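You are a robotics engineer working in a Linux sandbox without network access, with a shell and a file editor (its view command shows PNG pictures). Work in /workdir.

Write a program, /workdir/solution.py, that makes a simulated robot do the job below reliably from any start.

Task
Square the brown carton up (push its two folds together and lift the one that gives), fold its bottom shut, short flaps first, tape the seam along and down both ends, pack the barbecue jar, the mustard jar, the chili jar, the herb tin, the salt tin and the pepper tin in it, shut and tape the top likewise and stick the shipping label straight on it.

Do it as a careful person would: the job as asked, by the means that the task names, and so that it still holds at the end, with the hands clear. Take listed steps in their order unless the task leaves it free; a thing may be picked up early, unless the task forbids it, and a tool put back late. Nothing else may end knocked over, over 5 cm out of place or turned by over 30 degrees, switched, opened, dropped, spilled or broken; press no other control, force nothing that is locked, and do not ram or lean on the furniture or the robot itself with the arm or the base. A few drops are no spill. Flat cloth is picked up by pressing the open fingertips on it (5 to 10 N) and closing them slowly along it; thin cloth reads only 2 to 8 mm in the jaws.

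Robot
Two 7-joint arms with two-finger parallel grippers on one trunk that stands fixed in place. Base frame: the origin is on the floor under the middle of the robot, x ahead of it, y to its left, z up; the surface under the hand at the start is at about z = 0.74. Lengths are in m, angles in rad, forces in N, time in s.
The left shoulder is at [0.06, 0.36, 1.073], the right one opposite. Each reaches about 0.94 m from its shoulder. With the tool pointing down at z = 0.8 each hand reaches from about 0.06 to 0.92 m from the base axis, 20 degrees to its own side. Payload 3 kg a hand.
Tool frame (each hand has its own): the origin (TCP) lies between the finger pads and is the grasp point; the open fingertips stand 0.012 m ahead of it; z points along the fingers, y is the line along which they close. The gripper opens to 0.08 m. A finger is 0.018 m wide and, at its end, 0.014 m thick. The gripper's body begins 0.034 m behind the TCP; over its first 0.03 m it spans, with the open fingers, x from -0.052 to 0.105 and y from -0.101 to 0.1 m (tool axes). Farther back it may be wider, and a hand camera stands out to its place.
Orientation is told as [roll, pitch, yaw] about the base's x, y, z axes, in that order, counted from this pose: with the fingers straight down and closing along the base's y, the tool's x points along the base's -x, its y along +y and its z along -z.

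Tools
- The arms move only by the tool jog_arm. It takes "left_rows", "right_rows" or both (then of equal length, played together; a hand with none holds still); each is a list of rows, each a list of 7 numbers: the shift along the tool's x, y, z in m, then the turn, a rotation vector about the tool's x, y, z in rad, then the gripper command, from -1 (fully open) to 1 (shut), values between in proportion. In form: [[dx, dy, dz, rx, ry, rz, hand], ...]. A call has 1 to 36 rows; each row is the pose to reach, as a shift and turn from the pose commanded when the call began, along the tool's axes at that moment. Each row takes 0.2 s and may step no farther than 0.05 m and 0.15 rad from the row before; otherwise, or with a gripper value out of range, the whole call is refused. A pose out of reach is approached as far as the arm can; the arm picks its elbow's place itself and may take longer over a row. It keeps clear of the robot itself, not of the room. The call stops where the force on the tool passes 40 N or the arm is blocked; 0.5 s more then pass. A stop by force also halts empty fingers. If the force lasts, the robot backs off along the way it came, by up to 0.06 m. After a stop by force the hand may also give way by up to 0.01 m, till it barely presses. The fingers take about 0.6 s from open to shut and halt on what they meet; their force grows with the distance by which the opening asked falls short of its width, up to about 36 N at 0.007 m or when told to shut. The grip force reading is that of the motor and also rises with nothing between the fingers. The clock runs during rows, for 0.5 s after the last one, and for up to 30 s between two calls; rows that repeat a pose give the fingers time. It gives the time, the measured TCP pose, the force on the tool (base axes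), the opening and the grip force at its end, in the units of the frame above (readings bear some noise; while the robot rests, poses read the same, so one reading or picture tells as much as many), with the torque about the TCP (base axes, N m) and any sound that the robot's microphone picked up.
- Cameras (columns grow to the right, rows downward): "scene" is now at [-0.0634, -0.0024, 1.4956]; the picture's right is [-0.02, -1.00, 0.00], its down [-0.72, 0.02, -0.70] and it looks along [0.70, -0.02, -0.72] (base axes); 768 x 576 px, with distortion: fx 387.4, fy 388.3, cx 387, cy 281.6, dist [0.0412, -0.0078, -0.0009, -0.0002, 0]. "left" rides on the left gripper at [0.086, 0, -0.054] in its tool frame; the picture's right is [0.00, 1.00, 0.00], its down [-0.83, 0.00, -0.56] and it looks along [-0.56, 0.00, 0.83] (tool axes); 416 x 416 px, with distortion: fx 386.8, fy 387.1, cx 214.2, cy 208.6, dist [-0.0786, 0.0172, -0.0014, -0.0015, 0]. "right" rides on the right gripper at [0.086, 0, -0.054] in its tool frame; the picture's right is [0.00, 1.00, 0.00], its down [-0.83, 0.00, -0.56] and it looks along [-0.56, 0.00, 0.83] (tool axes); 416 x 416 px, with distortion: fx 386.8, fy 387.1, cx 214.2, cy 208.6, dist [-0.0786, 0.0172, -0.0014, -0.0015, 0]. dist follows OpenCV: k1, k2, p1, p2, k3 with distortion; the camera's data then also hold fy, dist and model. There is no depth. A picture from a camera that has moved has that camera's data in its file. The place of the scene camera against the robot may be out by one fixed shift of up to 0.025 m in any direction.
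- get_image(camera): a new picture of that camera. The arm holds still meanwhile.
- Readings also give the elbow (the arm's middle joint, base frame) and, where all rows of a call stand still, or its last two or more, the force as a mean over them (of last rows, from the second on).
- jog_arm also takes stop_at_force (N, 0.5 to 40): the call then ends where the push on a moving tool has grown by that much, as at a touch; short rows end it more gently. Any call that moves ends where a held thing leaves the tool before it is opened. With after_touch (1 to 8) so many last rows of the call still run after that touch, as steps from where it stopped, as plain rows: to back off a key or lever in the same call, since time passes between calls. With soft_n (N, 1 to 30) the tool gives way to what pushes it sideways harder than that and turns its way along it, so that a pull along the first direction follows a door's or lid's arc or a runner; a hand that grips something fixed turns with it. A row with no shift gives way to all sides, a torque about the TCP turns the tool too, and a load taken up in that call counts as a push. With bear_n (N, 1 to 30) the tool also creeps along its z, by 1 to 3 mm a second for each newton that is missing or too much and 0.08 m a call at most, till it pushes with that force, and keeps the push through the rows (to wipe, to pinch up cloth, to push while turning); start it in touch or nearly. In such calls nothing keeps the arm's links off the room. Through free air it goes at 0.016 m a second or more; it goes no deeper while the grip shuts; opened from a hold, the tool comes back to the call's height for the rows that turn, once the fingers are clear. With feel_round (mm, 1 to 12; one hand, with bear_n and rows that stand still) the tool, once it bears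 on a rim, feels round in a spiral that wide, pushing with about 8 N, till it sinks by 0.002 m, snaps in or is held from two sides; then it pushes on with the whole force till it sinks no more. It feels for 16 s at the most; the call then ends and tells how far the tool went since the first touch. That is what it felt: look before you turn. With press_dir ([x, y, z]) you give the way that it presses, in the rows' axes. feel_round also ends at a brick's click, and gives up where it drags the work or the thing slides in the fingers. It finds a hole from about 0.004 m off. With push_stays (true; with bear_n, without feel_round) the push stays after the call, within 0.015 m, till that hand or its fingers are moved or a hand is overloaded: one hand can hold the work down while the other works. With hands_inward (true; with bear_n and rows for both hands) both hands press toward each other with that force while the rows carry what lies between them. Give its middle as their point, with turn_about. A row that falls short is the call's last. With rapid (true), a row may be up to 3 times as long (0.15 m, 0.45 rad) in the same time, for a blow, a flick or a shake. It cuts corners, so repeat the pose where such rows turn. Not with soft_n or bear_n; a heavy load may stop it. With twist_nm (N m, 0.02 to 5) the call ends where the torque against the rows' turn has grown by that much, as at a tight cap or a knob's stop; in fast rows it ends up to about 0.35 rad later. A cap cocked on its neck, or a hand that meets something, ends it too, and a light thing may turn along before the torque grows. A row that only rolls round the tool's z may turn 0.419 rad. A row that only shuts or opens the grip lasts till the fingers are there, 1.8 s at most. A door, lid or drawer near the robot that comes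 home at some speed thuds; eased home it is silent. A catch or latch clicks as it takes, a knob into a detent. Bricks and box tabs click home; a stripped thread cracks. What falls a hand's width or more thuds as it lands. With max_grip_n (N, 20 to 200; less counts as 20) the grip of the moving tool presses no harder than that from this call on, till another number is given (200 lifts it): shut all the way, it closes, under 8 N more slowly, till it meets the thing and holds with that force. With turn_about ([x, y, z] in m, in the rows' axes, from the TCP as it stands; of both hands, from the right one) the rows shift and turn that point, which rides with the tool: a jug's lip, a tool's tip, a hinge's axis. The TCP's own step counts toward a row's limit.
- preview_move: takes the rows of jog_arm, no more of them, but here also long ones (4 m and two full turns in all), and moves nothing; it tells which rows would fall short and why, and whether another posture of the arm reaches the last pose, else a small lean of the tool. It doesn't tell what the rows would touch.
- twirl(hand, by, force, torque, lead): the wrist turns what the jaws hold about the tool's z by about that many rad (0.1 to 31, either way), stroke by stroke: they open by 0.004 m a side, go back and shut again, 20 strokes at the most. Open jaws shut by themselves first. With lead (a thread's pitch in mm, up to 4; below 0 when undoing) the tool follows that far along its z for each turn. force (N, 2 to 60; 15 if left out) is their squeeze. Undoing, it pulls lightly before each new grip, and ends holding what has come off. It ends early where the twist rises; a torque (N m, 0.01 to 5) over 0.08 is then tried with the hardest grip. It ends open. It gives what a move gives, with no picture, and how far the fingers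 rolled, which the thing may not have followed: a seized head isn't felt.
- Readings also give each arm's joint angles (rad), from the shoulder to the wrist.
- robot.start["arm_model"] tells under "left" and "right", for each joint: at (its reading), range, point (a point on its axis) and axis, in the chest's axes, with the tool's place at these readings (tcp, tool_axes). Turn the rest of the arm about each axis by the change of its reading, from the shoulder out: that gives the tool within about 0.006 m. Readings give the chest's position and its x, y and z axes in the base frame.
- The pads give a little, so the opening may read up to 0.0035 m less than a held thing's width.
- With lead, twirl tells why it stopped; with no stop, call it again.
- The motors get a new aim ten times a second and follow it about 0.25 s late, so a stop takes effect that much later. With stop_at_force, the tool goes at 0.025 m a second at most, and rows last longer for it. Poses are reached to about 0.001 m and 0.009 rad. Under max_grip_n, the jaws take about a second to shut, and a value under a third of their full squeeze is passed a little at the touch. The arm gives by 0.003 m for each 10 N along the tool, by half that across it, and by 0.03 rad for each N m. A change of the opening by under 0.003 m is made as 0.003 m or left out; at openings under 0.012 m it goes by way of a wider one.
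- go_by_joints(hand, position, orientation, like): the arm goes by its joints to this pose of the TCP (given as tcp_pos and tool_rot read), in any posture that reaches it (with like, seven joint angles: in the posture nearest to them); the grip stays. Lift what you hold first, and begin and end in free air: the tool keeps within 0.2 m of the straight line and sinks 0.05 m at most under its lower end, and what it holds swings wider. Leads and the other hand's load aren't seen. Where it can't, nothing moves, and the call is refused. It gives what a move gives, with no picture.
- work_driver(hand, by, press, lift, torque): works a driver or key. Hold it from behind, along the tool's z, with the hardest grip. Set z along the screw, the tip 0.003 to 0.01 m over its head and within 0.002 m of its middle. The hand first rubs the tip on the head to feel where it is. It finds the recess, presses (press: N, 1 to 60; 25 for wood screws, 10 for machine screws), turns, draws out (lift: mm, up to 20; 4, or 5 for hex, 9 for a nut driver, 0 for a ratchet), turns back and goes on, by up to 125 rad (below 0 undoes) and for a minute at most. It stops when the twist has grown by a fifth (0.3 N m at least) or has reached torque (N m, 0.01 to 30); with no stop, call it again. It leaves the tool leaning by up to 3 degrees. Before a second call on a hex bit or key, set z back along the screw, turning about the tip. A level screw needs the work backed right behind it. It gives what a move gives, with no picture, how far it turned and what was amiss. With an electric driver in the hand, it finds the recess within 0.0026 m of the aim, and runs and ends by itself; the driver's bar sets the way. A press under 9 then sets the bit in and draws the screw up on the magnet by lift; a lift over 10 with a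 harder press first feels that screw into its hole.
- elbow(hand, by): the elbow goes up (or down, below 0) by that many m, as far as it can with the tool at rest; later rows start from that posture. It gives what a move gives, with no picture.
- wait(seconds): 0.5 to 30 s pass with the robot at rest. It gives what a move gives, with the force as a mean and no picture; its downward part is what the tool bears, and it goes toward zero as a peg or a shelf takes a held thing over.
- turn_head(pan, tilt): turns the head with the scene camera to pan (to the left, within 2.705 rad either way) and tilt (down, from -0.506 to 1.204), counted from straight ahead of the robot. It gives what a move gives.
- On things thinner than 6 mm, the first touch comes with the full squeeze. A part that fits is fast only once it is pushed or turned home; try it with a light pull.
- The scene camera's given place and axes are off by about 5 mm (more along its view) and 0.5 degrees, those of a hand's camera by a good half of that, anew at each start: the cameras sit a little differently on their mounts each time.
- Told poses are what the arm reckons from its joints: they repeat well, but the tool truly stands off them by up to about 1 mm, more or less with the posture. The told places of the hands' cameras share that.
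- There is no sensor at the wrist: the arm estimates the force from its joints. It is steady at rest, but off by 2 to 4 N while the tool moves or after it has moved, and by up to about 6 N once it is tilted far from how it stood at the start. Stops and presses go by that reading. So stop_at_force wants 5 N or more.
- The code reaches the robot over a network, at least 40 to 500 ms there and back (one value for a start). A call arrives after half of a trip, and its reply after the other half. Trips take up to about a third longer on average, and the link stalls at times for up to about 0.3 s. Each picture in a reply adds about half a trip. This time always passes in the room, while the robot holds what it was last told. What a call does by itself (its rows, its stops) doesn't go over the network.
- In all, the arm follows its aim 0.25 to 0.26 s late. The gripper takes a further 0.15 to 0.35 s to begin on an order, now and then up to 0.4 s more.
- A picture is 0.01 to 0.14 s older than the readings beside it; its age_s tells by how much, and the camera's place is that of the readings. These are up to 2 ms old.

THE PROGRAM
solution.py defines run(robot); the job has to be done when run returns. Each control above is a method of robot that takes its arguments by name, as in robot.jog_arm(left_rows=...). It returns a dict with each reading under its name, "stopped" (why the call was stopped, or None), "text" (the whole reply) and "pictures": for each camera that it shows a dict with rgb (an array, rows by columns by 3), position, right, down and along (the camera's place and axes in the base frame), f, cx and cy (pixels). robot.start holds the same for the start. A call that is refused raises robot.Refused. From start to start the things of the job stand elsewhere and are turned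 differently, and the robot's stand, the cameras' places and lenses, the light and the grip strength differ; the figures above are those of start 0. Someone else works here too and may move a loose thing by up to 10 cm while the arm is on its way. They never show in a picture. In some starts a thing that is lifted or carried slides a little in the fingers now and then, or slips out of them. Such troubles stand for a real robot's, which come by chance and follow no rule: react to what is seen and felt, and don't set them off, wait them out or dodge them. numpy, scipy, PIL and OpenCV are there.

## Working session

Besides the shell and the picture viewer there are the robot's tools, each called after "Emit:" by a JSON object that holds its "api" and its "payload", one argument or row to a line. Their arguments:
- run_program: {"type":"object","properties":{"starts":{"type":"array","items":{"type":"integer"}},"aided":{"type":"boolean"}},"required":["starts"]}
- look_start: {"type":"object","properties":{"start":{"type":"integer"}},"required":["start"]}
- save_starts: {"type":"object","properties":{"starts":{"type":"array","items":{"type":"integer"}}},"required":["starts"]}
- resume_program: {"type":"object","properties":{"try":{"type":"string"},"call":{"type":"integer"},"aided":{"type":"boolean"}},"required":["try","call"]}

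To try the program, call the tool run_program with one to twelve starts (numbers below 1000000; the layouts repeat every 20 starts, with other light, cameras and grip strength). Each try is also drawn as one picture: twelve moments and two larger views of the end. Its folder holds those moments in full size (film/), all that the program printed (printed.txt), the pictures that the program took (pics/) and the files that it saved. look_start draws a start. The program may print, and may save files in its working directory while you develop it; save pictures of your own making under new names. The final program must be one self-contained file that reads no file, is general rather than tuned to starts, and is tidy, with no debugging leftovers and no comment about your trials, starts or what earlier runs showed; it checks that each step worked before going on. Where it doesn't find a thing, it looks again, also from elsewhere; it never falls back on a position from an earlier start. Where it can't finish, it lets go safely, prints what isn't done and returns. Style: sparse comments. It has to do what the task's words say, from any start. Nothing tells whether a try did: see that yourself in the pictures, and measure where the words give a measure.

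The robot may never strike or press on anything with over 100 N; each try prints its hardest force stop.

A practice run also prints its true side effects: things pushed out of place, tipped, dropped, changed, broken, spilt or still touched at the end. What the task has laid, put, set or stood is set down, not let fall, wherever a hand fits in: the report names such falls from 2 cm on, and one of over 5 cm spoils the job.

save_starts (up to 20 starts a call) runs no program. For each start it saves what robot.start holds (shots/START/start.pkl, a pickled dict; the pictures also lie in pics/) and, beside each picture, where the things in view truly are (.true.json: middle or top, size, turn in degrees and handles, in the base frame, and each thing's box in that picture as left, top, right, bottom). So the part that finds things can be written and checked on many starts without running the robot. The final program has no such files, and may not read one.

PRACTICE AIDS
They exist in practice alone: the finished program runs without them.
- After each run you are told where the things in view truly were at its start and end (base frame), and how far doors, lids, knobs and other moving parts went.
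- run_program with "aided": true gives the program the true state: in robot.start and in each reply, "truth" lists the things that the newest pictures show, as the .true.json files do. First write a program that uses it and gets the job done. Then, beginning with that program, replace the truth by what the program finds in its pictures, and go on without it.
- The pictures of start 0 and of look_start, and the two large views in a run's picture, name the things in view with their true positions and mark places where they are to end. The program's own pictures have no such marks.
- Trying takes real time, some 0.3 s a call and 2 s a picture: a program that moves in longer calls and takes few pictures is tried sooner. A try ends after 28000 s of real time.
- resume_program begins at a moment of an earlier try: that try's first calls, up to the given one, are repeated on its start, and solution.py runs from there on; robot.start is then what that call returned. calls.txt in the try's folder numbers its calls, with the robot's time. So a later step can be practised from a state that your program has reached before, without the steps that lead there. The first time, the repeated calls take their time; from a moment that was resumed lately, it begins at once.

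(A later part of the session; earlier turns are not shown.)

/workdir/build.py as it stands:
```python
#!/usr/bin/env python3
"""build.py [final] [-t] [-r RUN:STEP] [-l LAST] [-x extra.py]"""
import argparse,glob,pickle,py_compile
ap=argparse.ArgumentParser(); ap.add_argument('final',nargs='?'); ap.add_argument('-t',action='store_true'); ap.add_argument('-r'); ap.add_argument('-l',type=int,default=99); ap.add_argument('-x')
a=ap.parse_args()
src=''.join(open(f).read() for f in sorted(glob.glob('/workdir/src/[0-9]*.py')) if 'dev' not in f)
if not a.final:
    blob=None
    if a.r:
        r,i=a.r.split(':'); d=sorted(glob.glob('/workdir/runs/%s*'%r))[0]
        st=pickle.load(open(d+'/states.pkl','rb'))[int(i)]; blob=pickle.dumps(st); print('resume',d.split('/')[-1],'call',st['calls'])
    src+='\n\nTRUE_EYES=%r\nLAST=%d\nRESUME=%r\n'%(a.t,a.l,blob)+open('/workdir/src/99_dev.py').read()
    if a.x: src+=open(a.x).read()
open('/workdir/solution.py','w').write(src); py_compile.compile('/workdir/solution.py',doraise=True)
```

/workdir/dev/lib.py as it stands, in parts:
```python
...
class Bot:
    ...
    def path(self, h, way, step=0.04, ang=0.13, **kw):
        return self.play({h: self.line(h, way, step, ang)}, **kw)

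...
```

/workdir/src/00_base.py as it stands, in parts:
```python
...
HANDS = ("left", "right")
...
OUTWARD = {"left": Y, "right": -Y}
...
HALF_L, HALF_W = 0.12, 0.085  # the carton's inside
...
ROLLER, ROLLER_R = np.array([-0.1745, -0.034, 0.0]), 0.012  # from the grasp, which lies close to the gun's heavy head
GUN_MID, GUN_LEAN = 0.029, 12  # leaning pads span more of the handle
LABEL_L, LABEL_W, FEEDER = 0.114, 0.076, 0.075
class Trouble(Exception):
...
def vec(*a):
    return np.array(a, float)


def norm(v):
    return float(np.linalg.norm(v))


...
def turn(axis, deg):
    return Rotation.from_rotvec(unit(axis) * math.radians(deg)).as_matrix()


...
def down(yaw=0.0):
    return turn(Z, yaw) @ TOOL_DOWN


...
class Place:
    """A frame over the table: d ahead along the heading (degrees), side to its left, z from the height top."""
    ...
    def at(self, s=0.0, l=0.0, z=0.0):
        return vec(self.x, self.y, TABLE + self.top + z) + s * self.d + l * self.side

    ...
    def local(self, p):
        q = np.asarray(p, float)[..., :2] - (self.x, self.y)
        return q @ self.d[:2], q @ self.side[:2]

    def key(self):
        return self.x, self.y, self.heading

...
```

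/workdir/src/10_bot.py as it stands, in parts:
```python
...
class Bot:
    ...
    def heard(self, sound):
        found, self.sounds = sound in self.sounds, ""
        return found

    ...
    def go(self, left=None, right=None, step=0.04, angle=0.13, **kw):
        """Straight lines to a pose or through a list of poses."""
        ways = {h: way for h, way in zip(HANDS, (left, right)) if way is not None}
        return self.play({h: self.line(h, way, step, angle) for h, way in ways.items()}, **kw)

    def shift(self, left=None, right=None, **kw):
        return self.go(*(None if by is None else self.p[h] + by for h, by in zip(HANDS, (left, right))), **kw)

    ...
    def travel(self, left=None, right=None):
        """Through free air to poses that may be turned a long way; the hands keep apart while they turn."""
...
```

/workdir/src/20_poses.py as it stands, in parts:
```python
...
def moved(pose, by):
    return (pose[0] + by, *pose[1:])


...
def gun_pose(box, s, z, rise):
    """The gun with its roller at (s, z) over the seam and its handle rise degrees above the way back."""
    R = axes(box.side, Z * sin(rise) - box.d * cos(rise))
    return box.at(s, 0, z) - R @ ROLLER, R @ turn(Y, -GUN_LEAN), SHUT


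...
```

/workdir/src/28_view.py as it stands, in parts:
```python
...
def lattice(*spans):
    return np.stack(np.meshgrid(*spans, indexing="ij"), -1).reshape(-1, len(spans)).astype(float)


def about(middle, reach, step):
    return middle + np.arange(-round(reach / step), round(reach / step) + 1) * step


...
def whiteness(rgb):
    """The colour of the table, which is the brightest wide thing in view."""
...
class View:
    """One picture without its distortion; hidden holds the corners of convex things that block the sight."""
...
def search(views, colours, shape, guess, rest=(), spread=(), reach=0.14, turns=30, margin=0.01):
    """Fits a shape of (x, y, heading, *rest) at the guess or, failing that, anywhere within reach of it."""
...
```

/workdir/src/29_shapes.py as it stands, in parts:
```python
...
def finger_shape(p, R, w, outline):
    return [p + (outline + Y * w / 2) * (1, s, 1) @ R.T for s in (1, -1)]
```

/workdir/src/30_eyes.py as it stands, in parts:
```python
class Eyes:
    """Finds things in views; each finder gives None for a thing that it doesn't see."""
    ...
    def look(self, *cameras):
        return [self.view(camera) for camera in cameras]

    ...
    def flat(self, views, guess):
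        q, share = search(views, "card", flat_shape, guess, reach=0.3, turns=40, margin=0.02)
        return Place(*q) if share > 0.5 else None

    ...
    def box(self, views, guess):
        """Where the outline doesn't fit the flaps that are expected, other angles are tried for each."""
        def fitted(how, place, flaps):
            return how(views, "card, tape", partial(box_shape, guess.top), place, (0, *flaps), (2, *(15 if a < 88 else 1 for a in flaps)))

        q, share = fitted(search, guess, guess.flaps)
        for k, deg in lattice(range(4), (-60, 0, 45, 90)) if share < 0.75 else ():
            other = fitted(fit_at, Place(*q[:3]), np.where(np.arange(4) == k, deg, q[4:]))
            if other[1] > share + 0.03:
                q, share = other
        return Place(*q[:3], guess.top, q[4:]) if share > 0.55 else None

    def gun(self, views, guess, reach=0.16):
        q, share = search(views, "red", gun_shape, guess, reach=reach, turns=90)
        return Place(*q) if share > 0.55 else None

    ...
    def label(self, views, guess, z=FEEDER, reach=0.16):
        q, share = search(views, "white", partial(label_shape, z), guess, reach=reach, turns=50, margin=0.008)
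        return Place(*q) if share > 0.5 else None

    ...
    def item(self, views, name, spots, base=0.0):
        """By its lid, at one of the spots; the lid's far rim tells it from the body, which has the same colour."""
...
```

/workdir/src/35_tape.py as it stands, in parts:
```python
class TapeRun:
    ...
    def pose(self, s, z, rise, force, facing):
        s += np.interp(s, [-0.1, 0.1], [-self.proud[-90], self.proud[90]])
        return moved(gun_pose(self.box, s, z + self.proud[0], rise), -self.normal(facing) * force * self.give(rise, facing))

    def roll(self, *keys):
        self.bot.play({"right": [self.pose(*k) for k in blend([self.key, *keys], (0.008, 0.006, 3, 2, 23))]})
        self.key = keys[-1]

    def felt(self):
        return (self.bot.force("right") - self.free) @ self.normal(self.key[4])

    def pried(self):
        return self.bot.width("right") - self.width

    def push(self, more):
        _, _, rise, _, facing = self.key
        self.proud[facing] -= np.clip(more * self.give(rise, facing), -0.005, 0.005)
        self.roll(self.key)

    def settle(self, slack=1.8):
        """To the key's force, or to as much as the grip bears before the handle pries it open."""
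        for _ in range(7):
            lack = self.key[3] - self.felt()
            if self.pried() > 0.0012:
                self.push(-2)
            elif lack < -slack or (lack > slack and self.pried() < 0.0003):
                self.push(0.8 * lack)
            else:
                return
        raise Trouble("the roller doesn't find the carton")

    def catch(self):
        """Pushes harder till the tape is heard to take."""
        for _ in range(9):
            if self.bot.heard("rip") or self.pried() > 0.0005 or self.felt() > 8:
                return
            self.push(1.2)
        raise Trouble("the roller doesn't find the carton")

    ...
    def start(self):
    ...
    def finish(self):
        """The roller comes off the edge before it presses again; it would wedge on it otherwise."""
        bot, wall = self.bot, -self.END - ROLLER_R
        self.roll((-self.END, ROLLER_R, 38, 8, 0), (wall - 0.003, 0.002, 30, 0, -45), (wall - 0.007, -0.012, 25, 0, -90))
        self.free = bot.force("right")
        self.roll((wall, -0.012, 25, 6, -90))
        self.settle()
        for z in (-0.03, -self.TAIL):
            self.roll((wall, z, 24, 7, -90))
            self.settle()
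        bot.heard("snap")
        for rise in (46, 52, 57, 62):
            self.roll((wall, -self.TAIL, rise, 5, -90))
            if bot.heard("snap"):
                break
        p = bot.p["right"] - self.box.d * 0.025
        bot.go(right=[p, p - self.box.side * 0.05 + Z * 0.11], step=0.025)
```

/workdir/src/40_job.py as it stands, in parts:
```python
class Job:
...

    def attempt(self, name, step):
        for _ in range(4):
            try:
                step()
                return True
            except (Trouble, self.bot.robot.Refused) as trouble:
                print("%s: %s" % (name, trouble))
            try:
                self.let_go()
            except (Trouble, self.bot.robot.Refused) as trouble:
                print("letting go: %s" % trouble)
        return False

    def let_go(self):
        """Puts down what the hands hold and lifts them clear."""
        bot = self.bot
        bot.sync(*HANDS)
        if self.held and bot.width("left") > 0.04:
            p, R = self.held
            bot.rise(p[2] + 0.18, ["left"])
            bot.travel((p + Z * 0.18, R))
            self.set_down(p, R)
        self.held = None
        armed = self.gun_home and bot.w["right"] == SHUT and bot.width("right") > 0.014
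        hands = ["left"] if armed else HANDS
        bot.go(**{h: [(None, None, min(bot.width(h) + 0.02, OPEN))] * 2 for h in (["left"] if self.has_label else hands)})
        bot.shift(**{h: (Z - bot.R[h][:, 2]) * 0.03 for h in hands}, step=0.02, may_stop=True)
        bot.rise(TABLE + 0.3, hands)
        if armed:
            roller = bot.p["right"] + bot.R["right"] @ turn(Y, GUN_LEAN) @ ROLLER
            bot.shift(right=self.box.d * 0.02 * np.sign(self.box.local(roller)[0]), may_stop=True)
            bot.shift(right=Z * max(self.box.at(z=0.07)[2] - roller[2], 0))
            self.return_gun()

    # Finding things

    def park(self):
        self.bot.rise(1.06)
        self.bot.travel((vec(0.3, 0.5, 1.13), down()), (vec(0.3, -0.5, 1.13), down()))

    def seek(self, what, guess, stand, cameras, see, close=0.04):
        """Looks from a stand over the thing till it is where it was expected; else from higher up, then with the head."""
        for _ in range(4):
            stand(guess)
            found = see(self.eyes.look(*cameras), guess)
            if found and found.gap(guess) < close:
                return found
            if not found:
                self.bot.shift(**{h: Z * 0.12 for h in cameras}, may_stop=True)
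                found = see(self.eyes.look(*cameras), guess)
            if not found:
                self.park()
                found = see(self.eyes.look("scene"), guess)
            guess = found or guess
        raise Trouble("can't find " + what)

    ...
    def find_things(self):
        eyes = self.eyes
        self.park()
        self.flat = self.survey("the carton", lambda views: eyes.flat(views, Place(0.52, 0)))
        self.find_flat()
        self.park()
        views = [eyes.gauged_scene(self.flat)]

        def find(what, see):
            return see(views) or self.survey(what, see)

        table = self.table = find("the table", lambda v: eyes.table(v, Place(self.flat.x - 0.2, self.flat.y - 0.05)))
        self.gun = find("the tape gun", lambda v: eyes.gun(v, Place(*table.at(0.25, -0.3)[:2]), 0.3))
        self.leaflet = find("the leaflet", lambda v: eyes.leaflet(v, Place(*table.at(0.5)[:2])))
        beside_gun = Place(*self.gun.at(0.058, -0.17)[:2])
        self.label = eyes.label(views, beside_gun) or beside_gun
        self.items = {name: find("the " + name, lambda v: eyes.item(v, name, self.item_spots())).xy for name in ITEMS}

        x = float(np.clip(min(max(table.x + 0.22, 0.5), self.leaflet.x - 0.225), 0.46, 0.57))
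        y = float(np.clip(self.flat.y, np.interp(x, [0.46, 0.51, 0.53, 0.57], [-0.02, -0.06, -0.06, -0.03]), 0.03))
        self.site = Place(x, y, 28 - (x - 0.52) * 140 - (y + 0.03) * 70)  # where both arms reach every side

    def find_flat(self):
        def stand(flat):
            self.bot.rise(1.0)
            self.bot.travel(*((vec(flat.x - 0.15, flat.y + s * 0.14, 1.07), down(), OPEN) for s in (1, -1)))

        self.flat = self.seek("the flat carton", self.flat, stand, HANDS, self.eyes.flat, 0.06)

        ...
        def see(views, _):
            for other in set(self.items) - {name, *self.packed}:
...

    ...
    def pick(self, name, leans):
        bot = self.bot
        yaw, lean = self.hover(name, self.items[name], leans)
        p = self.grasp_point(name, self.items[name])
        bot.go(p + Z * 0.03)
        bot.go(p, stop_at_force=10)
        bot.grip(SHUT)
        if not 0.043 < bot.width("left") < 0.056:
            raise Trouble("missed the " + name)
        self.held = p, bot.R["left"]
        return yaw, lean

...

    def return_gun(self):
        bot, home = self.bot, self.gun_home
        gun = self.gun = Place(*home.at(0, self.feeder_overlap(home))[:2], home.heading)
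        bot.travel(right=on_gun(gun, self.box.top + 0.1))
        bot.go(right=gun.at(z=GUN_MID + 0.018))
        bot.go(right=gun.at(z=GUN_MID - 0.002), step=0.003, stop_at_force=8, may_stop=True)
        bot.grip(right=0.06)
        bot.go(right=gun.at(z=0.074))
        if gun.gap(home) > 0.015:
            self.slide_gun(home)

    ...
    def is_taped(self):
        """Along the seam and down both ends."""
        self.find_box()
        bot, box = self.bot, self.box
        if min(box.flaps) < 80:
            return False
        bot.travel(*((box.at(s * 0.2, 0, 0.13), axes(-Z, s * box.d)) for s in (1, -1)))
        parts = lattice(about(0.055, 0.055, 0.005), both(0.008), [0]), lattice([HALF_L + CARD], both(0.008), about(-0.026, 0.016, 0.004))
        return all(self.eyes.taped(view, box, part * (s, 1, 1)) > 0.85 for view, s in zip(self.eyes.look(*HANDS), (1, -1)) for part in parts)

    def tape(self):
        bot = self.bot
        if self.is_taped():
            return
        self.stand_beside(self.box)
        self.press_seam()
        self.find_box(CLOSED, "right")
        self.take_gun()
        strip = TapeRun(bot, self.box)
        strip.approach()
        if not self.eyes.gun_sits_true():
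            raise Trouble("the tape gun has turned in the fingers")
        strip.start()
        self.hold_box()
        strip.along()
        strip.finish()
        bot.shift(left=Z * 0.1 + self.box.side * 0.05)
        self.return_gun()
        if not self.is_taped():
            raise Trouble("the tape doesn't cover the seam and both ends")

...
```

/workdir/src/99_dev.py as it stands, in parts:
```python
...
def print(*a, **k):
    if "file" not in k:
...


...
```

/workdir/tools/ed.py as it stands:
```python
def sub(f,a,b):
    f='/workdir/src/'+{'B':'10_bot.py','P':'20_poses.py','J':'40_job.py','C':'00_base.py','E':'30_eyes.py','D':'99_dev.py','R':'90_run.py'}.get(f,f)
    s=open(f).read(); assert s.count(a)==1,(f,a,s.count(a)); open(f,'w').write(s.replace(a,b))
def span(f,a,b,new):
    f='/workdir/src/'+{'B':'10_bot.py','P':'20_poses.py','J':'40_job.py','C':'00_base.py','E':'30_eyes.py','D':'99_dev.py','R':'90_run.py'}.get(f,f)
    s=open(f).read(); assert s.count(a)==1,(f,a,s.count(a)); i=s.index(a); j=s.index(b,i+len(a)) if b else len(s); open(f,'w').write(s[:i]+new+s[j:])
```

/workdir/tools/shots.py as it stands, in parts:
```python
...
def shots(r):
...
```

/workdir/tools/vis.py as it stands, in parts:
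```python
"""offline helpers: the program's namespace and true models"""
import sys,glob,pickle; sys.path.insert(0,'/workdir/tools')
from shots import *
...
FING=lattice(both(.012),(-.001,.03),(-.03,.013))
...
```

```bash
cd /workdir && cat > /tmp/e.py <<'E'
import sys; sys.path.insert(0,'/workdir/tools')
from ed import *
sub('28_view.py','''           "dark":''','''           "paper": ((0.0, 0.01), (-0.09, 0.08), 0.11, (0.62, 9)),
           "dark":''')
sub('E','search(views, "white", partial(label_shape','search(views, "paper", partial(label_shape')
sub('E','''        q, share = fitted(search, guess, guess.flaps)
''','''        q, share = fitted(partial(search, turns=60), guess, guess.flaps)
''')
span('35_tape.py','    def settle(self','    def catch(','''    def settle(self, slack=1.8):
        """To the key's force, or to less where the handle pries the grip open."""
        for _ in range(7):
            lack = (self.key[3] if self.pried() < 0.0003 else 6) - self.felt()
            if abs(lack) < slack or (lack > 0 and self.pried() > 0.0015):
                return
            self.push(0.8 * lack)
        raise Trouble("the roller doesn't find the carton")

''')
span('35_tape.py','        self.roll((-self.END, ROLLER_R, 38',None,'''        self.roll((-self.END, ROLLER_R, 40, 8, 0), (wall - 0.003, 0.002, 37, 0, -45), (wall - 0.007, -0.012, 35, 0, -90))
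        self.free = bot.force("right")
        for z, force in ((-0.012, 5.5), (-0.03, 6), (-self.TAIL, 6)):
            self.roll((wall, z, 34, force, -90))
            self.settle()
        bot.heard("snap")
        for rise in (46, 52, 57, 62):
            self.roll((wall, -self.TAIL, rise, 5, -90))
            if bot.heard("snap"):
                break
''')
span('J','    def attempt(self','    def let_go(','''    def tried(self, name, action):
        try:
            action()
            return True
        except (Trouble, self.bot.robot.Refused) as trouble:
            print("%s: %s" % (name, trouble))
            return False

    def attempt(self, name, step):
        for _ in range(4):
            if self.tried(name, step):
                return True
            if not any(self.tried("let go", self.let_go) for _ in range(3)):
                break
        return False

''')
span('J','''        if armed:
            roller =''','    # Finding things','''        if armed:
            self.return_gun()

''')
span('J','    def park(self):','    def seek(','''    def park(self, hands=HANDS):
        self.bot.rise(1.06, hands)
        self.bot.travel(**{h: (vec(0.3, 0, 1.13) + OUTWARD[h] * 0.5, down()) for h in hands})

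''')
sub('J','''                self.park()
                found = see(self.eyes.look("scene"), guess)''','''                self.park(cameras)
                found = see(self.eyes.look("scene"), guess)''')
sub('J','''        beside_gun = Place(*self.gun.at(0.058, -0.17)[:2])
        self.label = eyes.label(views, beside_gun) or beside_gun
''','''        self.label = find("the label", lambda v: eyes.label(v, Place(*self.gun.at(0.03, -0.19)[:2]), reach=0.2))
''')
span('J','        y = float(np.clip(self.flat.y','    def find_flat','''        y = float(np.clip(self.flat.y, np.interp(x, [0.46, 0.51, 0.54, 0.57], [-0.02, -0.06, -0.06, -0.03]), 0.02))
        self.site = Place(x, y, np.interp(x, [0.46, 0.5, 0.57], [36, 33, 20 - 70 * y]))  # where both arms reach every side

''')
sub('J','''        bot.go(p + Z * 0.03)
        bot.go(p, stop_at_force=10)
''','''        bot.go(p + Z * 0.04)
        if not self.eyes.item(self.eyes.look("left"), name, lattice(about(p[0], 0.008, 0.002), about(p[1], 0.008, 0.002))):
            raise Trouble("the %s has moved" % name)
        bot.go(p, stop_at_force=10)
''')
sub('J','''    def return_gun(self):
        bot, home = self.bot, self.gun_home
''','''    def lift_gun(self):
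        """Off whichever face of the carton the roller is at."""
        bot, box = self.bot, self.box
        R = bot.R["right"] @ turn(Y, GUN_LEAN)
        roller = bot.p["right"] + R @ ROLLER
        (s, l), z = box.local(roller), roller[2] - box.at()[2]
        if abs(l) < HALF_W and z < 0.06:
            s, rise = s + 0.025 * np.sign(s), max(math.degrees(math.asin(min(R[2, 0], 1))), 52)
            bot.go(right=[gun_pose(box, s, z + 0.01, rise), moved(gun_pose(box, s, 0.07, rise), -box.side * 0.05)], step=0.025)
        bot.rise(box.at(z=0.1)[2], ["right"])

    def return_gun(self):
        bot, home = self.bot, self.gun_home
        self.lift_gun()
''')
sub('J','''        bot.shift(left=Z * 0.1 + self.box.side * 0.05)
        self.return_gun()''','''        self.lift_gun()
        bot.shift(left=Z * 0.1 + self.box.side * 0.05)
        self.return_gun()''')
sub('J','if min(box.flaps) < 80:','if min(box.flaps) < 68:')
E
python3 /tmp/e.py && cat > /tmp/t8.py <<'E'
import sys,time; sys.path.insert(0,'/workdir/tools')
from vis import *
E=Eyes(None)
for r in [4,6,8,9,10,11,12,13]:
    S=shots('065_start%d'%r); s=[s for s in S if s['cam']=='scene'][1]; sh=[g for g in S if 'shifts' in g][3]
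    v=View(s['pic'],s['white']['scene'],np.array(s['shifts']['scene'][0][1:])); t=start(r)[1]['shipping label']
    g=E.gun([v],Place(.58,-.37),.3); t0=time.time()
    q,share=search([v],'paper',partial(label_shape,FEEDER),Place(*g.at(.03,-.19)[:2]),reach=.2,turns=50,margin=.008)
    print(r,'scene',(q-[*t['centre'][:2],t['yaw']+90]).round(3),round(share,2),round(time.time()-t0,1),end=' | ')
    for s in [s for s in S if s.get('what')=='label' and s['cam']=='right' and s['step'].startswith('tape the b')][:3]:
        p,R,w=pose(s,'right'); shifts=s['shifts']['right']; best=sorted(shifts)[len(shifts)//2:]
        v=View(s['pic'],s['white']['right'],np.median(best,axis=0)[1:],finger_shape(p,R,w,FING))
        q,share=search([v],'paper',partial(label_shape,FEEDER),Place(*s['guess'][0]),reach=.16,turns=50,margin=.008)
        print((q-[*t['centre'][:2],t['yaw']+90]).round(3),round(share,2),end=' ')
    print()
for k in range(20):
    st,t=start(k); pic=st['pictures']['scene']; v=View(pic,whiteness(pic['rgb']),np.zeros(3)); l=t['shipping label']
    q,share=search([v],'paper',partial(label_shape,FEEDER),Place(l['centre'][0]+.1,l['centre'][1]+.05),reach=.2,turns=50,margin=.008)
    print(k,int(norm(q[:2]-l['centre'][:2])*1000),round(q[2]-l['yaw']-90),round(share,2),end='; ')
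E
python3 /tmp/t8.py | sed 's/  */ /g; s/ 0\./ ./g'
```

```text
4 scene [-0.002 .004 .287] .91 .2 | [ .001 -0.001 .266] .7 
6 scene [ .005 -0.002 -0.381] .71 .1 | [ .001 .001 -0.013] .68 
8 scene [ .002 -0.002 -0.411] .81 .2 | [ .134 .038 -0.494] .24 [ .09 .118 -10.072] .33 [-0. -0. -0.547] .68 
9 scene [ .002 -0. .109] .76 .2 | [ .102 .108 -11.583] .28 [ .12 .117 -11.994] .27 [ .099 .108 -11.605] .24 
10 scene [-0.004 -0. -1.567] .92 .1 | [ .002 . -0.058] .72 
11 scene [-0.002 .002 -0.32 ] .93 .1 | [-0.001 .002 -0.307] .69 
12 scene [0.004 .003 .07 ] .71 .1 | [0.001 .003 .095] .66 
13 scene [-0.002 .001 .505] .92 .1 | [-0.001 -0.001 .007] .69 [-0.002 -0. -0.002] .69 [-0.001 -0.001 .032] .69 
0 21 0 .96; 1 16 0 1.0; 2 19 -1 .96; 3 31 0 .95; 4 26 0 .91; 5 28 -2 .91; 6 33 -1 .71; 7 24 -1 .92; 8 17 0 .79; 9 25 0 .84; 10 27 -1 .96; 11 14 -1 .92; 12 6 0 .68; 13 6 0 .91; 14 27 0 .92; 15 15 -1 1.0; 16 28 -2 .89; 17 16 1 .67; 18 31 -2 .71; 19 35 0 .91; 
```

```bash
cd /workdir && ./build.py
```

```text
(no output)
```

Emit:
{"api": "run_program", "payload": {
  "starts": [8,9,13,15,17,18,19,2],
  "aided": true
}}

```text
start 8: the program ran to its end; ended at 1324 s after 676 calls; force stops 0; side effects: none; picture: runs/066_start8/film.png
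truly, at the start (base frame, m): barbecue jar middle [0.366, 0.253, 0.777], turned 128.0 degrees; brown carton inside top [0.412, -0.031, 0.828], turned -79.0 degrees; mustard jar middle [0.423, 0.34, 0.777], turned -105.0 degrees; chili jar middle [0.671, -0.009, 0.777], turned 131.0 degrees; herb tin middle [0.561, 0.23, 0.769], turned 112.0 degrees; salt tin middle [0.477, 0.199, 0.769], turned 140.0 degrees; pepper tin middle [0.637, 0.271, 0.769], turned 90.0 degrees; shipping label middle [0.498, -0.589, 0.815], turned -74.0 degrees; brown carton back top flap middle [0.58, -0.171, 0.752], turned to 0.0 degrees (shut 90.0, open 0.0); brown carton back wall middle [0.488, -0.189, 0.752], turned to 178.0 degrees (shut 90.0, open 0.0); brown carton back bottom flap middle [0.396, -0.207, 0.752], turned to 0.0 degrees (shut 90.0, open 0.0); red tape gun middle [0.548, -0.378, 0.769], turned 12.0 degrees; brown carton front top flap middle [0.548, -0.005, 0.742], turned to 0.0 degrees (shut 90.0, open 0.0); brown carton left top flap middle [0.537, 0.029, 0.749], turned to 0.0 degrees (shut 90.0, open 0.0); brown carton left wall middle [0.449, 0.012, 0.749], turned to 2.0 degrees (shut 90.0, open 0.0); leaflet middle [0.863, -0.087, 0.873], turned -85.0 degrees
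truly, at the end (base frame, m): brown carton middle [0.452, 0.015, 0.792], turned 33.0 degrees; shipping label middle [0.523, -0.088, 0.845], turned -55.0 degrees; label feeder middle [0.523, -0.582, 0.777], turned -74.0 degrees
truly, parts that move: brown carton back top flap turns from 90 (shut) to 0 (open) degrees: 0 at the start, -111.1 to 90.5 on the way, 90.2 at the end; brown carton back wall turns from 90 (shut) to 0 (open) degrees: 178 at the start, 47.3 to 178 on the way, 90.1 at the end; brown carton back bottom flap turns from 90 (shut) to 0 (open) degrees: 0 at the start, -110.3 to 90.3 on the way, 90 at the end; brown carton front top flap turns from 90 (shut) to 0 (open) degrees: 0 at the start, -111.9 to 90.3 on the way, 90.2 at the end; brown carton left top flap turns from 90 (shut) to 0 (open) degrees: 0 at the start, -122.8 to 102.1 on the way, 89.9 at the end; brown carton left wall turns from 90 (shut) to 0 (open) degrees: 2 at the start, 2 to 132.7 on the way, 89.9 at the end; brown carton left bottom flap turns from 90 (shut) to 0 (open) degrees: 0 at the start, 0 to 108.9 on the way, 89.7 at the end; brown carton front bottom flap turns from 90 (shut) to 0 (open) degrees: 0 at the start, -111.2 to 90.3 on the way, 90 at the end
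clear the work place: a move fell short (stopped in row 4 (left hand): the held thing left the tool; the commanded pose is now the measured one)
END take the hands away

start 9: the program ran to its end; ended at 1205 s after 660 calls; force stops 1, the hardest at 40 N; side effects: none; picture: runs/066_start9/film.png
truly, at the start (base frame, m): barbecue jar middle [0.346, 0.117, 0.777], turned -92.0 degrees; brown carton inside top [0.416, -0.066, 0.828], turned -102.0 degrees; mustard jar middle [0.543, 0.105, 0.777], turned -172.0 degrees; chili jar middle [0.432, 0.271, 0.777], turned -162.0 degrees; herb tin middle [0.453, 0.141, 0.769], turned 4.0 degrees; salt tin middle [0.535, 0.269, 0.769], turned 177.0 degrees; pepper tin middle [0.612, 0.3, 0.769], turned 110.0 degrees; shipping label middle [0.446, -0.664, 0.815], turned -80.0 degrees; leaflet middle [0.826, -0.122, 0.873], turned -84.0 degrees; brown carton front top flap middle [0.551, -0.096, 0.742], turned to 0.0 degrees (shut 90.0, open 0.0); brown carton left top flap middle [0.555, -0.061, 0.749], turned to 0.0 degrees (shut 90.0, open 0.0); brown carton back top flap middle [0.515, -0.262, 0.752], turned to 0.0 degrees (shut 90.0, open 0.0); brown carton left wall middle [0.467, -0.042, 0.749], turned to 2.0 degrees (shut 90.0, open 0.0); brown carton back wall middle [0.424, -0.242, 0.752], turned to 178.0 degrees (shut 90.0, open 0.0); brown carton left bottom flap middle [0.379, -0.023, 0.749], turned to 0.0 degrees (shut 90.0, open 0.0); brown carton front bottom flap middle [0.368, -0.056, 0.742], turned to 0.0 degrees (shut 90.0, open 0.0)
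truly, at the end (base frame, m): brown carton middle [0.442, 0.01, 0.792], turned 33.0 degrees; shipping label middle [0.519, -0.091, 0.845], turned -57.0 degrees; label feeder middle [0.472, -0.659, 0.777], turned -80.0 degrees
truly, parts that move: brown carton front top flap turns from 90 (shut) to 0 (open) degrees: 0 at the start, -111.7 to 90.3 on the way, 90.2 at the end; brown carton left top flap turns from 90 (shut) to 0 (open) degrees: 0 at the start, -122.3 to 102 on the way, 89.9 at the end; brown carton back top flap turns from 90 (shut) to 0 (open) degrees: 0 at the start, -109.9 to 90.3 on the way, 90.2 at the end; brown carton left wall turns from 90 (shut) to 0 (open) degrees: 2 at the start, 2 to 132.7 on the way, 87.7 at the end; brown carton back wall turns from 90 (shut) to 0 (open) degrees: 178 at the start, 47.3 to 178 on the way, 92.3 at the end; brown carton left bottom flap turns from 90 (shut) to 0 (open) degrees: 0 at the start, 0 to 108.6 on the way, 89.7 at the end; brown carton front bottom flap turns from 90 (shut) to 0 (open) degrees: 0 at the start, -111.4 to 90.3 on the way, 90 at the end; brown carton back bottom flap turns from 90 (shut) to 0 (open) degrees: 0 at the start, -110.5 to 90.3 on the way, 90 at the end
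stick the label on: a move fell short (stopped in row 12 (left hand): the force on the tool passed its limit at 40 N (the readings are from after the 
END take the hands away

start 13: the program ran to its end; ended at 863 s after 522 calls; force stops 0; side effects: none; picture: runs/066_start13/film.png
truly, at the start (base frame, m): brown carton middle [0.535, 0.035, 0.742], turned -90.0 degrees; barbecue jar middle [0.431, 0.277, 0.777], turned -120.0 degrees; brown carton inside top [0.49, 0.035, 0.828], turned -90.0 degrees; mustard jar middle [0.53, 0.225, 0.777], turned -69.0 degrees; chili jar middle [0.545, 0.374, 0.777], turned -21.0 degrees; herb tin middle [0.649, 0.406, 0.769], turned 134.0 degrees; salt tin middle [0.711, 0.189, 0.769], turned -16.0 degrees; pepper tin middle [0.705, 0.038, 0.769], turned -180.0 degrees; shipping label middle [0.61, -0.51, 0.815], turned -90.0 degrees; brown carton back wall middle [0.535, -0.135, 0.752], turned to 178.0 degrees (shut 90.0, open 0.0); brown carton back top flap middle [0.629, -0.135, 0.752], turned to 0.0 degrees (shut 90.0, open 0.0); brown carton back bottom flap middle [0.441, -0.135, 0.752], turned to 0.0 degrees (shut 90.0, open 0.0); red tape gun middle [0.534, -0.361, 0.769], turned 10.0 degrees; brown carton front top flap middle [0.629, 0.035, 0.742], turned to 0.0 degrees (shut 90.0, open 0.0); brown carton left wall middle [0.535, 0.07, 0.749], turned to 2.0 degrees (shut 90.0, open 0.0); brown carton front bottom flap middle [0.441, 0.035, 0.742], turned to 0.0 degrees (shut 90.0, open 0.0)
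truly, at the end (base frame, m): brown carton middle [0.518, 0.064, 0.876], turned -156.0 degrees; barbecue jar middle [0.435, 0.312, 0.777], turned -124.0 degrees; brown carton inside top [0.553, -0.015, 0.921], turned -156.0 degrees; mustard jar middle [0.636, 0.313, 0.777], turned -67.0 degrees; chili jar middle [0.545, 0.374, 0.777], turned -21.0 degrees; herb tin middle [0.649, 0.406, 0.769], turned 134.0 degrees; salt tin middle [0.715, 0.243, 0.769], turned -18.0 degrees; pepper tin middle [0.794, 0.303, 0.769], turned -178.0 degrees; shipping label middle [0.61, -0.51, 0.815], turned -90.0 degrees; brown carton left bottom flap middle [0.625, 0.016, 0.923], turned to 90.0 degrees (shut 90.0, open 0.0); brown carton right bottom flap middle [0.481, -0.047, 0.923], turned to 90.0 degrees (shut 90.0, open 0.0); brown carton left wall middle [0.665, 0.034, 0.876], turned to 89.9 degrees (shut 90.0, open 0.0); brown carton right wall middle [0.442, -0.065, 0.876], turned to 89.9 degrees (shut 90.0, open 0.0); brown carton back bottom flap middle [0.571, -0.056, 0.927], turned to 90.2 degrees (shut 90.0, open 0.0); brown carton front bottom flap middle [0.535, 0.024, 0.927], turned to 90.3 degrees (shut 90.0, open 0.0); brown carton back wall middle [0.588, -0.095, 0.876], turned to 90.1 degrees (shut 90.0, open 0.0)
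truly, parts that move: brown carton back wall turns from 90 (shut) to 0 (open) degrees: 178 at the start, 46.9 to 178 on the way, 90.1 at the end; brown carton back top flap turns from 90 (shut) to 0 (open) degrees: 0 at the start, 0 to 2.4 on the way, 1.2 at the end; brown carton back bottom flap turns from 90 (shut) to 0 (open) degrees: 0 at the start, -109.3 to 90.3 on the way, 90.2 at the end; brown carton front top flap turns from 90 (shut) to 0 (open) degrees: 0 at the start, -0.5 to 1.9 on the way, 1.7 at the end; brown carton left wall turns from 90 (shut) to 0 (open) degrees: 2 at the start, 2 to 133.1 on the way, 89.9 at the end; brown carton front bottom flap turns from 90 (shut) to 0 (open) degrees: 0 at the start, -111.6 to 90.3 on the way, 90.3 at the end; brown carton left bottom flap turns from 90 (shut) to 0 (open) degrees: 0 at the start, -0.2 to 108.3 on the way, 90 at the end; brown carton left top flap turns from 90 (shut) to 0 (open) degrees: 0 at the start, 0 to 0 on the way, -0 at the end
clear the work place: the salt tin has moved
tape the bottom: the tape doesn't cover the seam and both ends
tape the bottom: the tape doesn't cover the seam and both ends
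tape the bottom: the tape doesn't cover the seam and both ends
tape the bottom: the tape doesn't cover the seam and both ends
FAILED in tape the bottom Trouble('gave up')

start 15: the program ran to its end; ended at 1309 s after 668 calls; force stops 0; side effects: none; picture: runs/066_start15/film.png
truly, at the start (base frame, m): brown carton middle [0.45, 0.113, 0.742], turned -84.0 degrees; barbecue jar middle [0.386, 0.314, 0.777], turned 117.0 degrees; brown carton inside top [0.406, 0.108, 0.828], turned -84.0 degrees; mustard jar middle [0.488, 0.381, 0.777], turned -77.0 degrees; chili jar middle [0.571, 0.316, 0.777], turned -29.0 degrees; herb tin middle [0.531, 0.475, 0.769], turned 168.0 degrees; salt tin middle [0.379, 0.494, 0.769], turned 159.0 degrees; pepper tin middle [0.655, 0.199, 0.769], turned 164.0 degrees; shipping label middle [0.54, -0.457, 0.815], turned -98.0 degrees; brown carton back top flap middle [0.56, -0.047, 0.752], turned to 0.0 degrees (shut 90.0, open 0.0); brown carton back wall middle [0.467, -0.056, 0.752], turned to 178.0 degrees (shut 90.0, open 0.0); brown carton front top flap middle [0.543, 0.122, 0.742], turned to 0.0 degrees (shut 90.0, open 0.0); leaflet middle [0.836, 0.047, 0.873], turned -91.0 degrees; brown carton left top flap middle [0.536, 0.157, 0.749], turned to 0.0 degrees (shut 90.0, open 0.0); brown carton left wall middle [0.447, 0.148, 0.749], turned to 2.0 degrees (shut 90.0, open 0.0); brown carton back bottom flap middle [0.374, -0.066, 0.752], turned to 0.0 degrees (shut 90.0, open 0.0)
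truly, at the end (base frame, m): brown carton middle [0.446, 0.087, 0.792], turned 33.0 degrees; shipping label middle [0.519, -0.019, 0.845], turned -57.0 degrees; label feeder middle [0.566, -0.461, 0.777], turned -98.0 degrees
truly, parts that move: brown carton back top flap turns from 90 (shut) to 0 (open) degrees: 0 at the start, -109.5 to 90.3 on the way, 90.2 at the end; brown carton back wall turns from 90 (shut) to 0 (open) degrees: 178 at the start, 47.9 to 178 on the way, 92.1 at the end; brown carton front top flap turns from 90 (shut) to 0 (open) degrees: 0 at the start, -112.4 to 90.3 on the way, 90.1 at the end; brown carton left top flap turns from 90 (shut) to 0 (open) degrees: 0 at the start, -122.3 to 101.7 on the way, 89.9 at the end; brown carton left wall turns from 90 (shut) to 0 (open) degrees: 2 at the start, 2 to 132.1 on the way, 87.9 at the end; brown carton back bottom flap turns from 90 (shut) to 0 (open) degrees: 0 at the start, -109.8 to 90.3 on the way, 90 at the end; brown carton left bottom flap turns from 90 (shut) to 0 (open) degrees: 0 at the start, -0.7 to 110.1 on the way, 89.7 at the end; brown carton front bottom flap turns from 90 (shut) to 0 (open) degrees: 0 at the start, -111.5 to 90.3 on the way, 90 at the end
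END take the hands away

start 17: the program ran to its end; ended at 1215 s after 706 calls; force stops 0; side effects: mo gun is still touched; picture: runs/066_start17/film.png
truly, at the start (base frame, m): brown carton middle [0.473, 0.074, 0.742], turned -98.0 degrees; barbecue jar middle [0.317, 0.351, 0.777], turned 178.0 degrees; brown carton inside top [0.429, 0.08, 0.828], turned -98.0 degrees; mustard jar middle [0.712, 0.281, 0.777], turned 137.0 degrees; chili jar middle [0.403, 0.285, 0.777], turned -18.0 degrees; herb tin middle [0.479, 0.374, 0.769], turned 121.0 degrees; salt tin middle [0.589, 0.377, 0.769], turned 112.0 degrees; pepper tin middle [0.516, 0.26, 0.769], turned -6.0 degrees; shipping label middle [0.524, -0.514, 0.815], turned -52.0 degrees; brown carton back bottom flap middle [0.357, -0.082, 0.752], turned to 0.0 degrees (shut 90.0, open 0.0); brown carton back wall middle [0.45, -0.094, 0.752], turned to 178.0 degrees (shut 90.0, open 0.0); brown carton back top flap middle [0.543, -0.107, 0.752], turned to 0.0 degrees (shut 90.0, open 0.0); brown carton front bottom flap middle [0.38, 0.087, 0.742], turned to 0.0 degrees (shut 90.0, open 0.0); brown carton left bottom flap middle [0.389, 0.121, 0.749], turned to 0.0 degrees (shut 90.0, open 0.0); brown carton left wall middle [0.478, 0.109, 0.749], turned to 2.0 degrees (shut 90.0, open 0.0); brown carton front top flap middle [0.566, 0.061, 0.742], turned to 0.0 degrees (shut 90.0, open 0.0)
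truly, at the end (base frame, m): brown carton middle [0.413, 0.129, 0.792], turned 18.0 degrees; shipping label middle [0.524, -0.514, 0.815], turned -52.0 degrees; red tape gun middle [0.309, -0.156, 1.051], turned -7.0 degrees; brown carton left top flap middle [0.367, 0.025, 0.839], turned to 90.0 degrees (shut 90.0, open 0.0); brown carton left wall middle [0.327, 0.01, 0.792], turned to 87.8 degrees (shut 90.0, open 0.0); brown carton back top flap middle [0.459, 0.007, 0.843], turned to 90.2 degrees (shut 90.0, open 0.0); brown carton front top flap middle [0.427, 0.088, 0.843], turned to 90.3 degrees (shut 90.0, open 0.0); brown carton back wall middle [0.472, -0.034, 0.792], turned to 92.2 degrees (shut 90.0, open 0.0); brown carton right top flap middle [0.518, 0.07, 0.839], turned to 90.0 degrees (shut 90.0, open 0.0); brown carton right wall middle [0.559, 0.085, 0.792], turned to 87.8 degrees (shut 90.0, open 0.0)
truly, parts that move: brown carton back bottom flap turns from 90 (shut) to 0 (open) degrees: 0 at the start, -109.2 to 90.3 on the way, 90 at the end; brown carton back wall turns from 90 (shut) to 0 (open) degrees: 178 at the start, 47.7 to 178 on the way, 92.2 at the end; brown carton back top flap turns from 90 (shut) to 0 (open) degrees: 0 at the start, -112.1 to 90.3 on the way, 90.2 at the end; brown carton front bottom flap turns from 90 (shut) to 0 (open) degrees: 0 at the start, -110.9 to 90.3 on the way, 90 at the end; brown carton left bottom flap turns from 90 (shut) to 0 (open) degrees: 0 at the start, -0.3 to 108 on the way, 89.7 at the end; brown carton left wall turns from 90 (shut) to 0 (open) degrees: 2 at the start, 2 to 132.3 on the way, 87.8 at the end; brown carton front top flap turns from 90 (shut) to 0 (open) degrees: 0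 at the start, -112.1 to 90.3 on the way, 90.3 at the end; brown carton left top flap turns from 90 (shut) to 0 (open) degrees: 0 at the start, -121.5 to 100.6 on the way, 90 at the end
fold the top shut: the flaps aren't folded
tape the top: a move fell short (stopped in row 7 (right hand): the held thing left the tool; the commanded pose is now the measured one)
tape the top: a move fell short (stopped in row 4 (right hand): the held thing left the tool; the commanded pose is now the measured one)
tape the top: a move fell short (out of reach)
let go: a move fell short (out of reach)
let go: a move fell short (out of reach)
let go: a move fell short (out of reach)
FAILED in tape the top Trouble('gave up')

start 18: the program ran to its end; ended at 1033 s after 627 calls; force stops 0; side effects: none; picture: runs/066_start18/film.png
truly, at the start (base frame, m): brown carton middle [0.485, 0.135, 0.742], turned -90.0 degrees; barbecue jar middle [0.471, 0.29, 0.777], turned 82.0 degrees; brown carton inside top [0.44, 0.135, 0.828], turned -90.0 degrees; mustard jar middle [0.656, 0.334, 0.777], turned 21.0 degrees; chili jar middle [0.376, 0.293, 0.777], turned -163.0 degrees; herb tin middle [0.318, 0.417, 0.769], turned 98.0 degrees; salt tin middle [0.459, 0.506, 0.769], turned 30.0 degrees; pepper tin middle [0.622, 0.474, 0.769], turned 116.0 degrees; shipping label middle [0.56, -0.41, 0.815], turned -90.0 degrees; brown carton back wall middle [0.485, -0.035, 0.752], turned to 178.0 degrees (shut 90.0, open 0.0); brown carton back bottom flap middle [0.391, -0.035, 0.752], turned to 0.0 degrees (shut 90.0, open 0.0); brown carton back top flap middle [0.579, -0.035, 0.752], turned to 0.0 degrees (shut 90.0, open 0.0); brown carton left wall middle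 [0.485, 0.17, 0.749], turned to 2.0 degrees (shut 90.0, open 0.0); brown carton front bottom flap middle [0.391, 0.135, 0.742], turned to 0.0 degrees (shut 90.0, open 0.0); brown carton front top flap middle [0.579, 0.135, 0.742], turned to 0.0 degrees (shut 90.0, open 0.0); brown carton left bottom flap middle [0.395, 0.17, 0.749], turned to 0.0 degrees (shut 90.0, open 0.0)
truly, at the end (base frame, m): brown carton middle [0.442, 0.085, 0.792], turned 33.0 degrees; shipping label middle [0.511, -0.024, 0.845], turned -58.0 degrees
truly, parts that move: brown carton back wall turns from 90 (shut) to 0 (open) degrees: 178 at the start, 47.7 to 178 on the way, 90.1 at the end; brown carton back bottom flap turns from 90 (shut) to 0 (open) degrees: 0 at the start, -109.9 to 90.3 on the way, 90 at the end; brown carton back top flap turns from 90 (shut) to 0 (open) degrees: 0 at the start, -108.7 to 90.3 on the way, 90.2 at the end; brown carton left wall turns from 90 (shut) to 0 (open) degrees: 2 at the start, 2 to 132.3 on the way, 89.9 at the end; brown carton front bottom flap turns from 90 (shut) to 0 (open) degrees: 0 at the start, -110.7 to 90.3 on the way, 90 at the end; brown carton front top flap turns from 90 (shut) to 0 (open) degrees: 0 at the start, -110.8 to 90.3 on the way, 90.2 at the end; brown carton left bottom flap turns from 90 (shut) to 0 (open) degrees: 0 at the start, -0.5 to 108.2 on the way, 89.7 at the end; brown carton left top flap turns from 90 (shut) to 0 (open) degrees: 0 at the start, -122.5 to 102 on the way, 89.9 at the end
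END take the hands away

start 19: the program ran to its end; ended at 1249 s after 645 calls; force stops 0; side effects: none; picture: runs/066_start19/film.png
truly, at the start (base frame, m): barbecue jar middle [0.658, 0.303, 0.777], turned -168.0 degrees; brown carton inside top [0.432, 0.038, 0.828], turned -73.0 degrees; mustard jar middle [0.5, 0.252, 0.777], turned -99.0 degrees; chili jar middle [0.579, 0.504, 0.777], turned -18.0 degrees; herb tin middle [0.417, 0.287, 0.769], turned 139.0 degrees; salt tin middle [0.698, 0.187, 0.769], turned -164.0 degrees; pepper tin middle [0.74, 0.285, 0.769], turned 152.0 degrees; shipping label middle [0.64, -0.495, 0.815], turned -91.0 degrees; brown carton back top flap middle [0.613, -0.085, 0.752], turned to 0.0 degrees (shut 90.0, open 0.0); red tape gun middle [0.602, -0.307, 0.769], turned -1.0 degrees; brown carton back wall middle [0.524, -0.112, 0.752], turned to 178.0 degrees (shut 90.0, open 0.0); brown carton back bottom flap middle [0.434, -0.139, 0.752], turned to 0.0 degrees (shut 90.0, open 0.0); brown carton front top flap middle [0.565, 0.077, 0.742], turned to 0.0 degrees (shut 90.0, open 0.0); leaflet middle [0.924, 0.057, 0.873], turned -82.0 degrees; brown carton left top flap middle [0.551, 0.11, 0.749], turned to 0.0 degrees (shut 90.0, open 0.0); label feeder middle [0.666, -0.495, 0.777], turned -91.0 degrees
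truly, at the end (base frame, m): brown carton middle [0.508, 0.045, 0.792], turned 24.0 degrees; shipping label middle [0.563, -0.073, 0.845], turned -65.0 degrees
truly, parts that move: brown carton back top flap turns from 90 (shut) to 0 (open) degrees: 0 at the start, -110.3 to 90.3 on the way, 90.2 at the end; brown carton back wall turns from 90 (shut) to 0 (open) degrees: 178 at the start, 47.5 to 178 on the way, 90.3 at the end; brown carton back bottom flap turns from 90 (shut) to 0 (open) degrees: 0 at the start, -109.3 to 90.3 on the way, 90 at the end; brown carton front top flap turns from 90 (shut) to 0 (open) degrees: 0 at the start, -111.7 to 90.3 on the way, 90.2 at the end; brown carton left top flap turns from 90 (shut) to 0 (open) degrees: 0 at the start, -122.7 to 101.2 on the way, 89.9 at the end; brown carton left bottom flap turns from 90 (shut) to 0 (open) degrees: 0 at the start, 0 to 108.5 on the way, 89.7 at the end; brown carton left wall turns from 90 (shut) to 0 (open) degrees: 2 at the start, 2 to 132.5 on the way, 89.7 at the end; brown carton front bottom flap turns from 90 (shut) to 0 (open) degrees: 0 at the start, -111.6 to 90.3 on the way, 90 at the end
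END take the hands away

start 2: the program ran to its end; ended at 417 s after 228 calls; force stops 0; side effects: mo gun is still touched; picture: runs/066_start2/film.png
truly, at the start (base frame, m): brown carton middle [0.535, 0.135, 0.742], turned -90.0 degrees; barbecue jar middle [0.67, 0.317, 0.777], turned 88.0 degrees; brown carton inside top [0.49, 0.135, 0.828], turned -90.0 degrees; mustard jar middle [0.725, 0.414, 0.777], turned -127.0 degrees; chili jar middle [0.518, 0.335, 0.777], turned -136.0 degrees; herb tin middle [0.463, 0.454, 0.769], turned 24.0 degrees; salt tin middle [0.589, 0.512, 0.769], turned 24.0 degrees; pepper tin middle [0.72, 0.122, 0.769], turned 31.0 degrees; shipping label middle [0.61, -0.41, 0.815], turned -90.0 degrees; brown carton back bottom flap middle [0.441, -0.035, 0.752], turned to 0.0 degrees (shut 90.0, open 0.0); brown carton back wall middle [0.535, -0.035, 0.752], turned to 178.0 degrees (shut 90.0, open 0.0); brown carton back top flap middle [0.629, -0.035, 0.752], turned to 0.0 degrees (shut 90.0, open 0.0); brown carton front bottom flap middle [0.441, 0.135, 0.742], turned to 0.0 degrees (shut 90.0, open 0.0); brown carton left bottom flap middle [0.445, 0.17, 0.749], turned to 0.0 degrees (shut 90.0, open 0.0); brown carton left wall middle [0.535, 0.17, 0.749], turned to 2.0 degrees (shut 90.0, open 0.0); brown carton front top flap middle [0.629, 0.135, 0.742], turned to 0.0 degrees (shut 90.0, open 0.0)
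truly, at the end (base frame, m): brown carton middle [0.518, 0.104, 0.876], turned -157.0 degrees; barbecue jar middle [0.737, 0.315, 0.777], turned 88.0 degrees; brown carton inside top [0.552, 0.024, 0.921], turned -157.0 degrees; mustard jar middle [0.725, 0.414, 0.777], turned -127.0 degrees; chili jar middle [0.497, 0.545, 0.777], turned -140.0 degrees; herb tin middle [0.463, 0.454, 0.769], turned 24.0 degrees; salt tin middle [0.589, 0.512, 0.769], turned 24.0 degrees; pepper tin middle [0.796, 0.374, 0.769], turned 2.0 degrees; red tape gun middle [0.772, -0.065, 1.143], turned 23.0 degrees; brown carton back bottom flap middle [0.572, -0.028, 0.958], turned to 44.9 degrees (shut 90.0, open 0.0); brown carton front bottom flap middle [0.53, 0.076, 0.958], turned to 44.6 degrees (shut 90.0, open 0.0); brown carton right bottom flap middle [0.479, -0.007, 0.925], turned to 87.6 degrees (shut 90.0, open 0.0); brown carton left bottom flap middle [0.623, 0.055, 0.925], turned to 87.6 degrees (shut 90.0, open 0.0); brown carton right wall middle [0.439, -0.024, 0.876], turned to 89.2 degrees (shut 90.0, open 0.0); brown carton back wall middle [0.584, -0.056, 0.876], turned to 90.8 degrees (shut 90.0, open 0.0); brown carton left wall middle [0.663, 0.071, 0.876], turned to 89.2 degrees (shut 90.0, open 0.0)
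truly, parts that move: brown carton back bottom flap turns from 90 (shut) to 0 (open) degrees: 0 at the start, -110.8 to 90.3 on the way, 44.9 at the end; brown carton back wall turns from 90 (shut) to 0 (open) degrees: 178 at the start, 46.8 to 178 on the way, 90.8 at the end; brown carton back top flap turns from 90 (shut) to 0 (open) degrees: 0 at the start, 0 to 0.6 on the way, 0.6 at the end; brown carton front bottom flap turns from 90 (shut) to 0 (open) degrees: 0 at the start, -111.6 to 90.3 on the way, 44.6 at the end; brown carton left bottom flap turns from 90 (shut) to 0 (open) degrees: 0 at the start, -0.2 to 108.2 on the way, 87.6 at the end; brown carton left wall turns from 90 (shut) to 0 (open) degrees: 2 at the start, 2 to 133.2 on the way, 89.2 at the end; brown carton front top flap turns from 90 (shut) to 0 (open) degrees: 0 at the start, -0.4 to 0.1 on the way, -0.4 at the end; brown carton left top flap turns from 90 (shut) to 0 (open) degrees: 0 at the start, 0 to 0 on the way, -0 at the end
tape the bottom: the tape gun has turned in the fingers
let go: a move fell short (out of reach)
let go: a move fell short (out of reach)
let go: a move fell short (out of reach)
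FAILED in tape the bottom Trouble('gave up')
```

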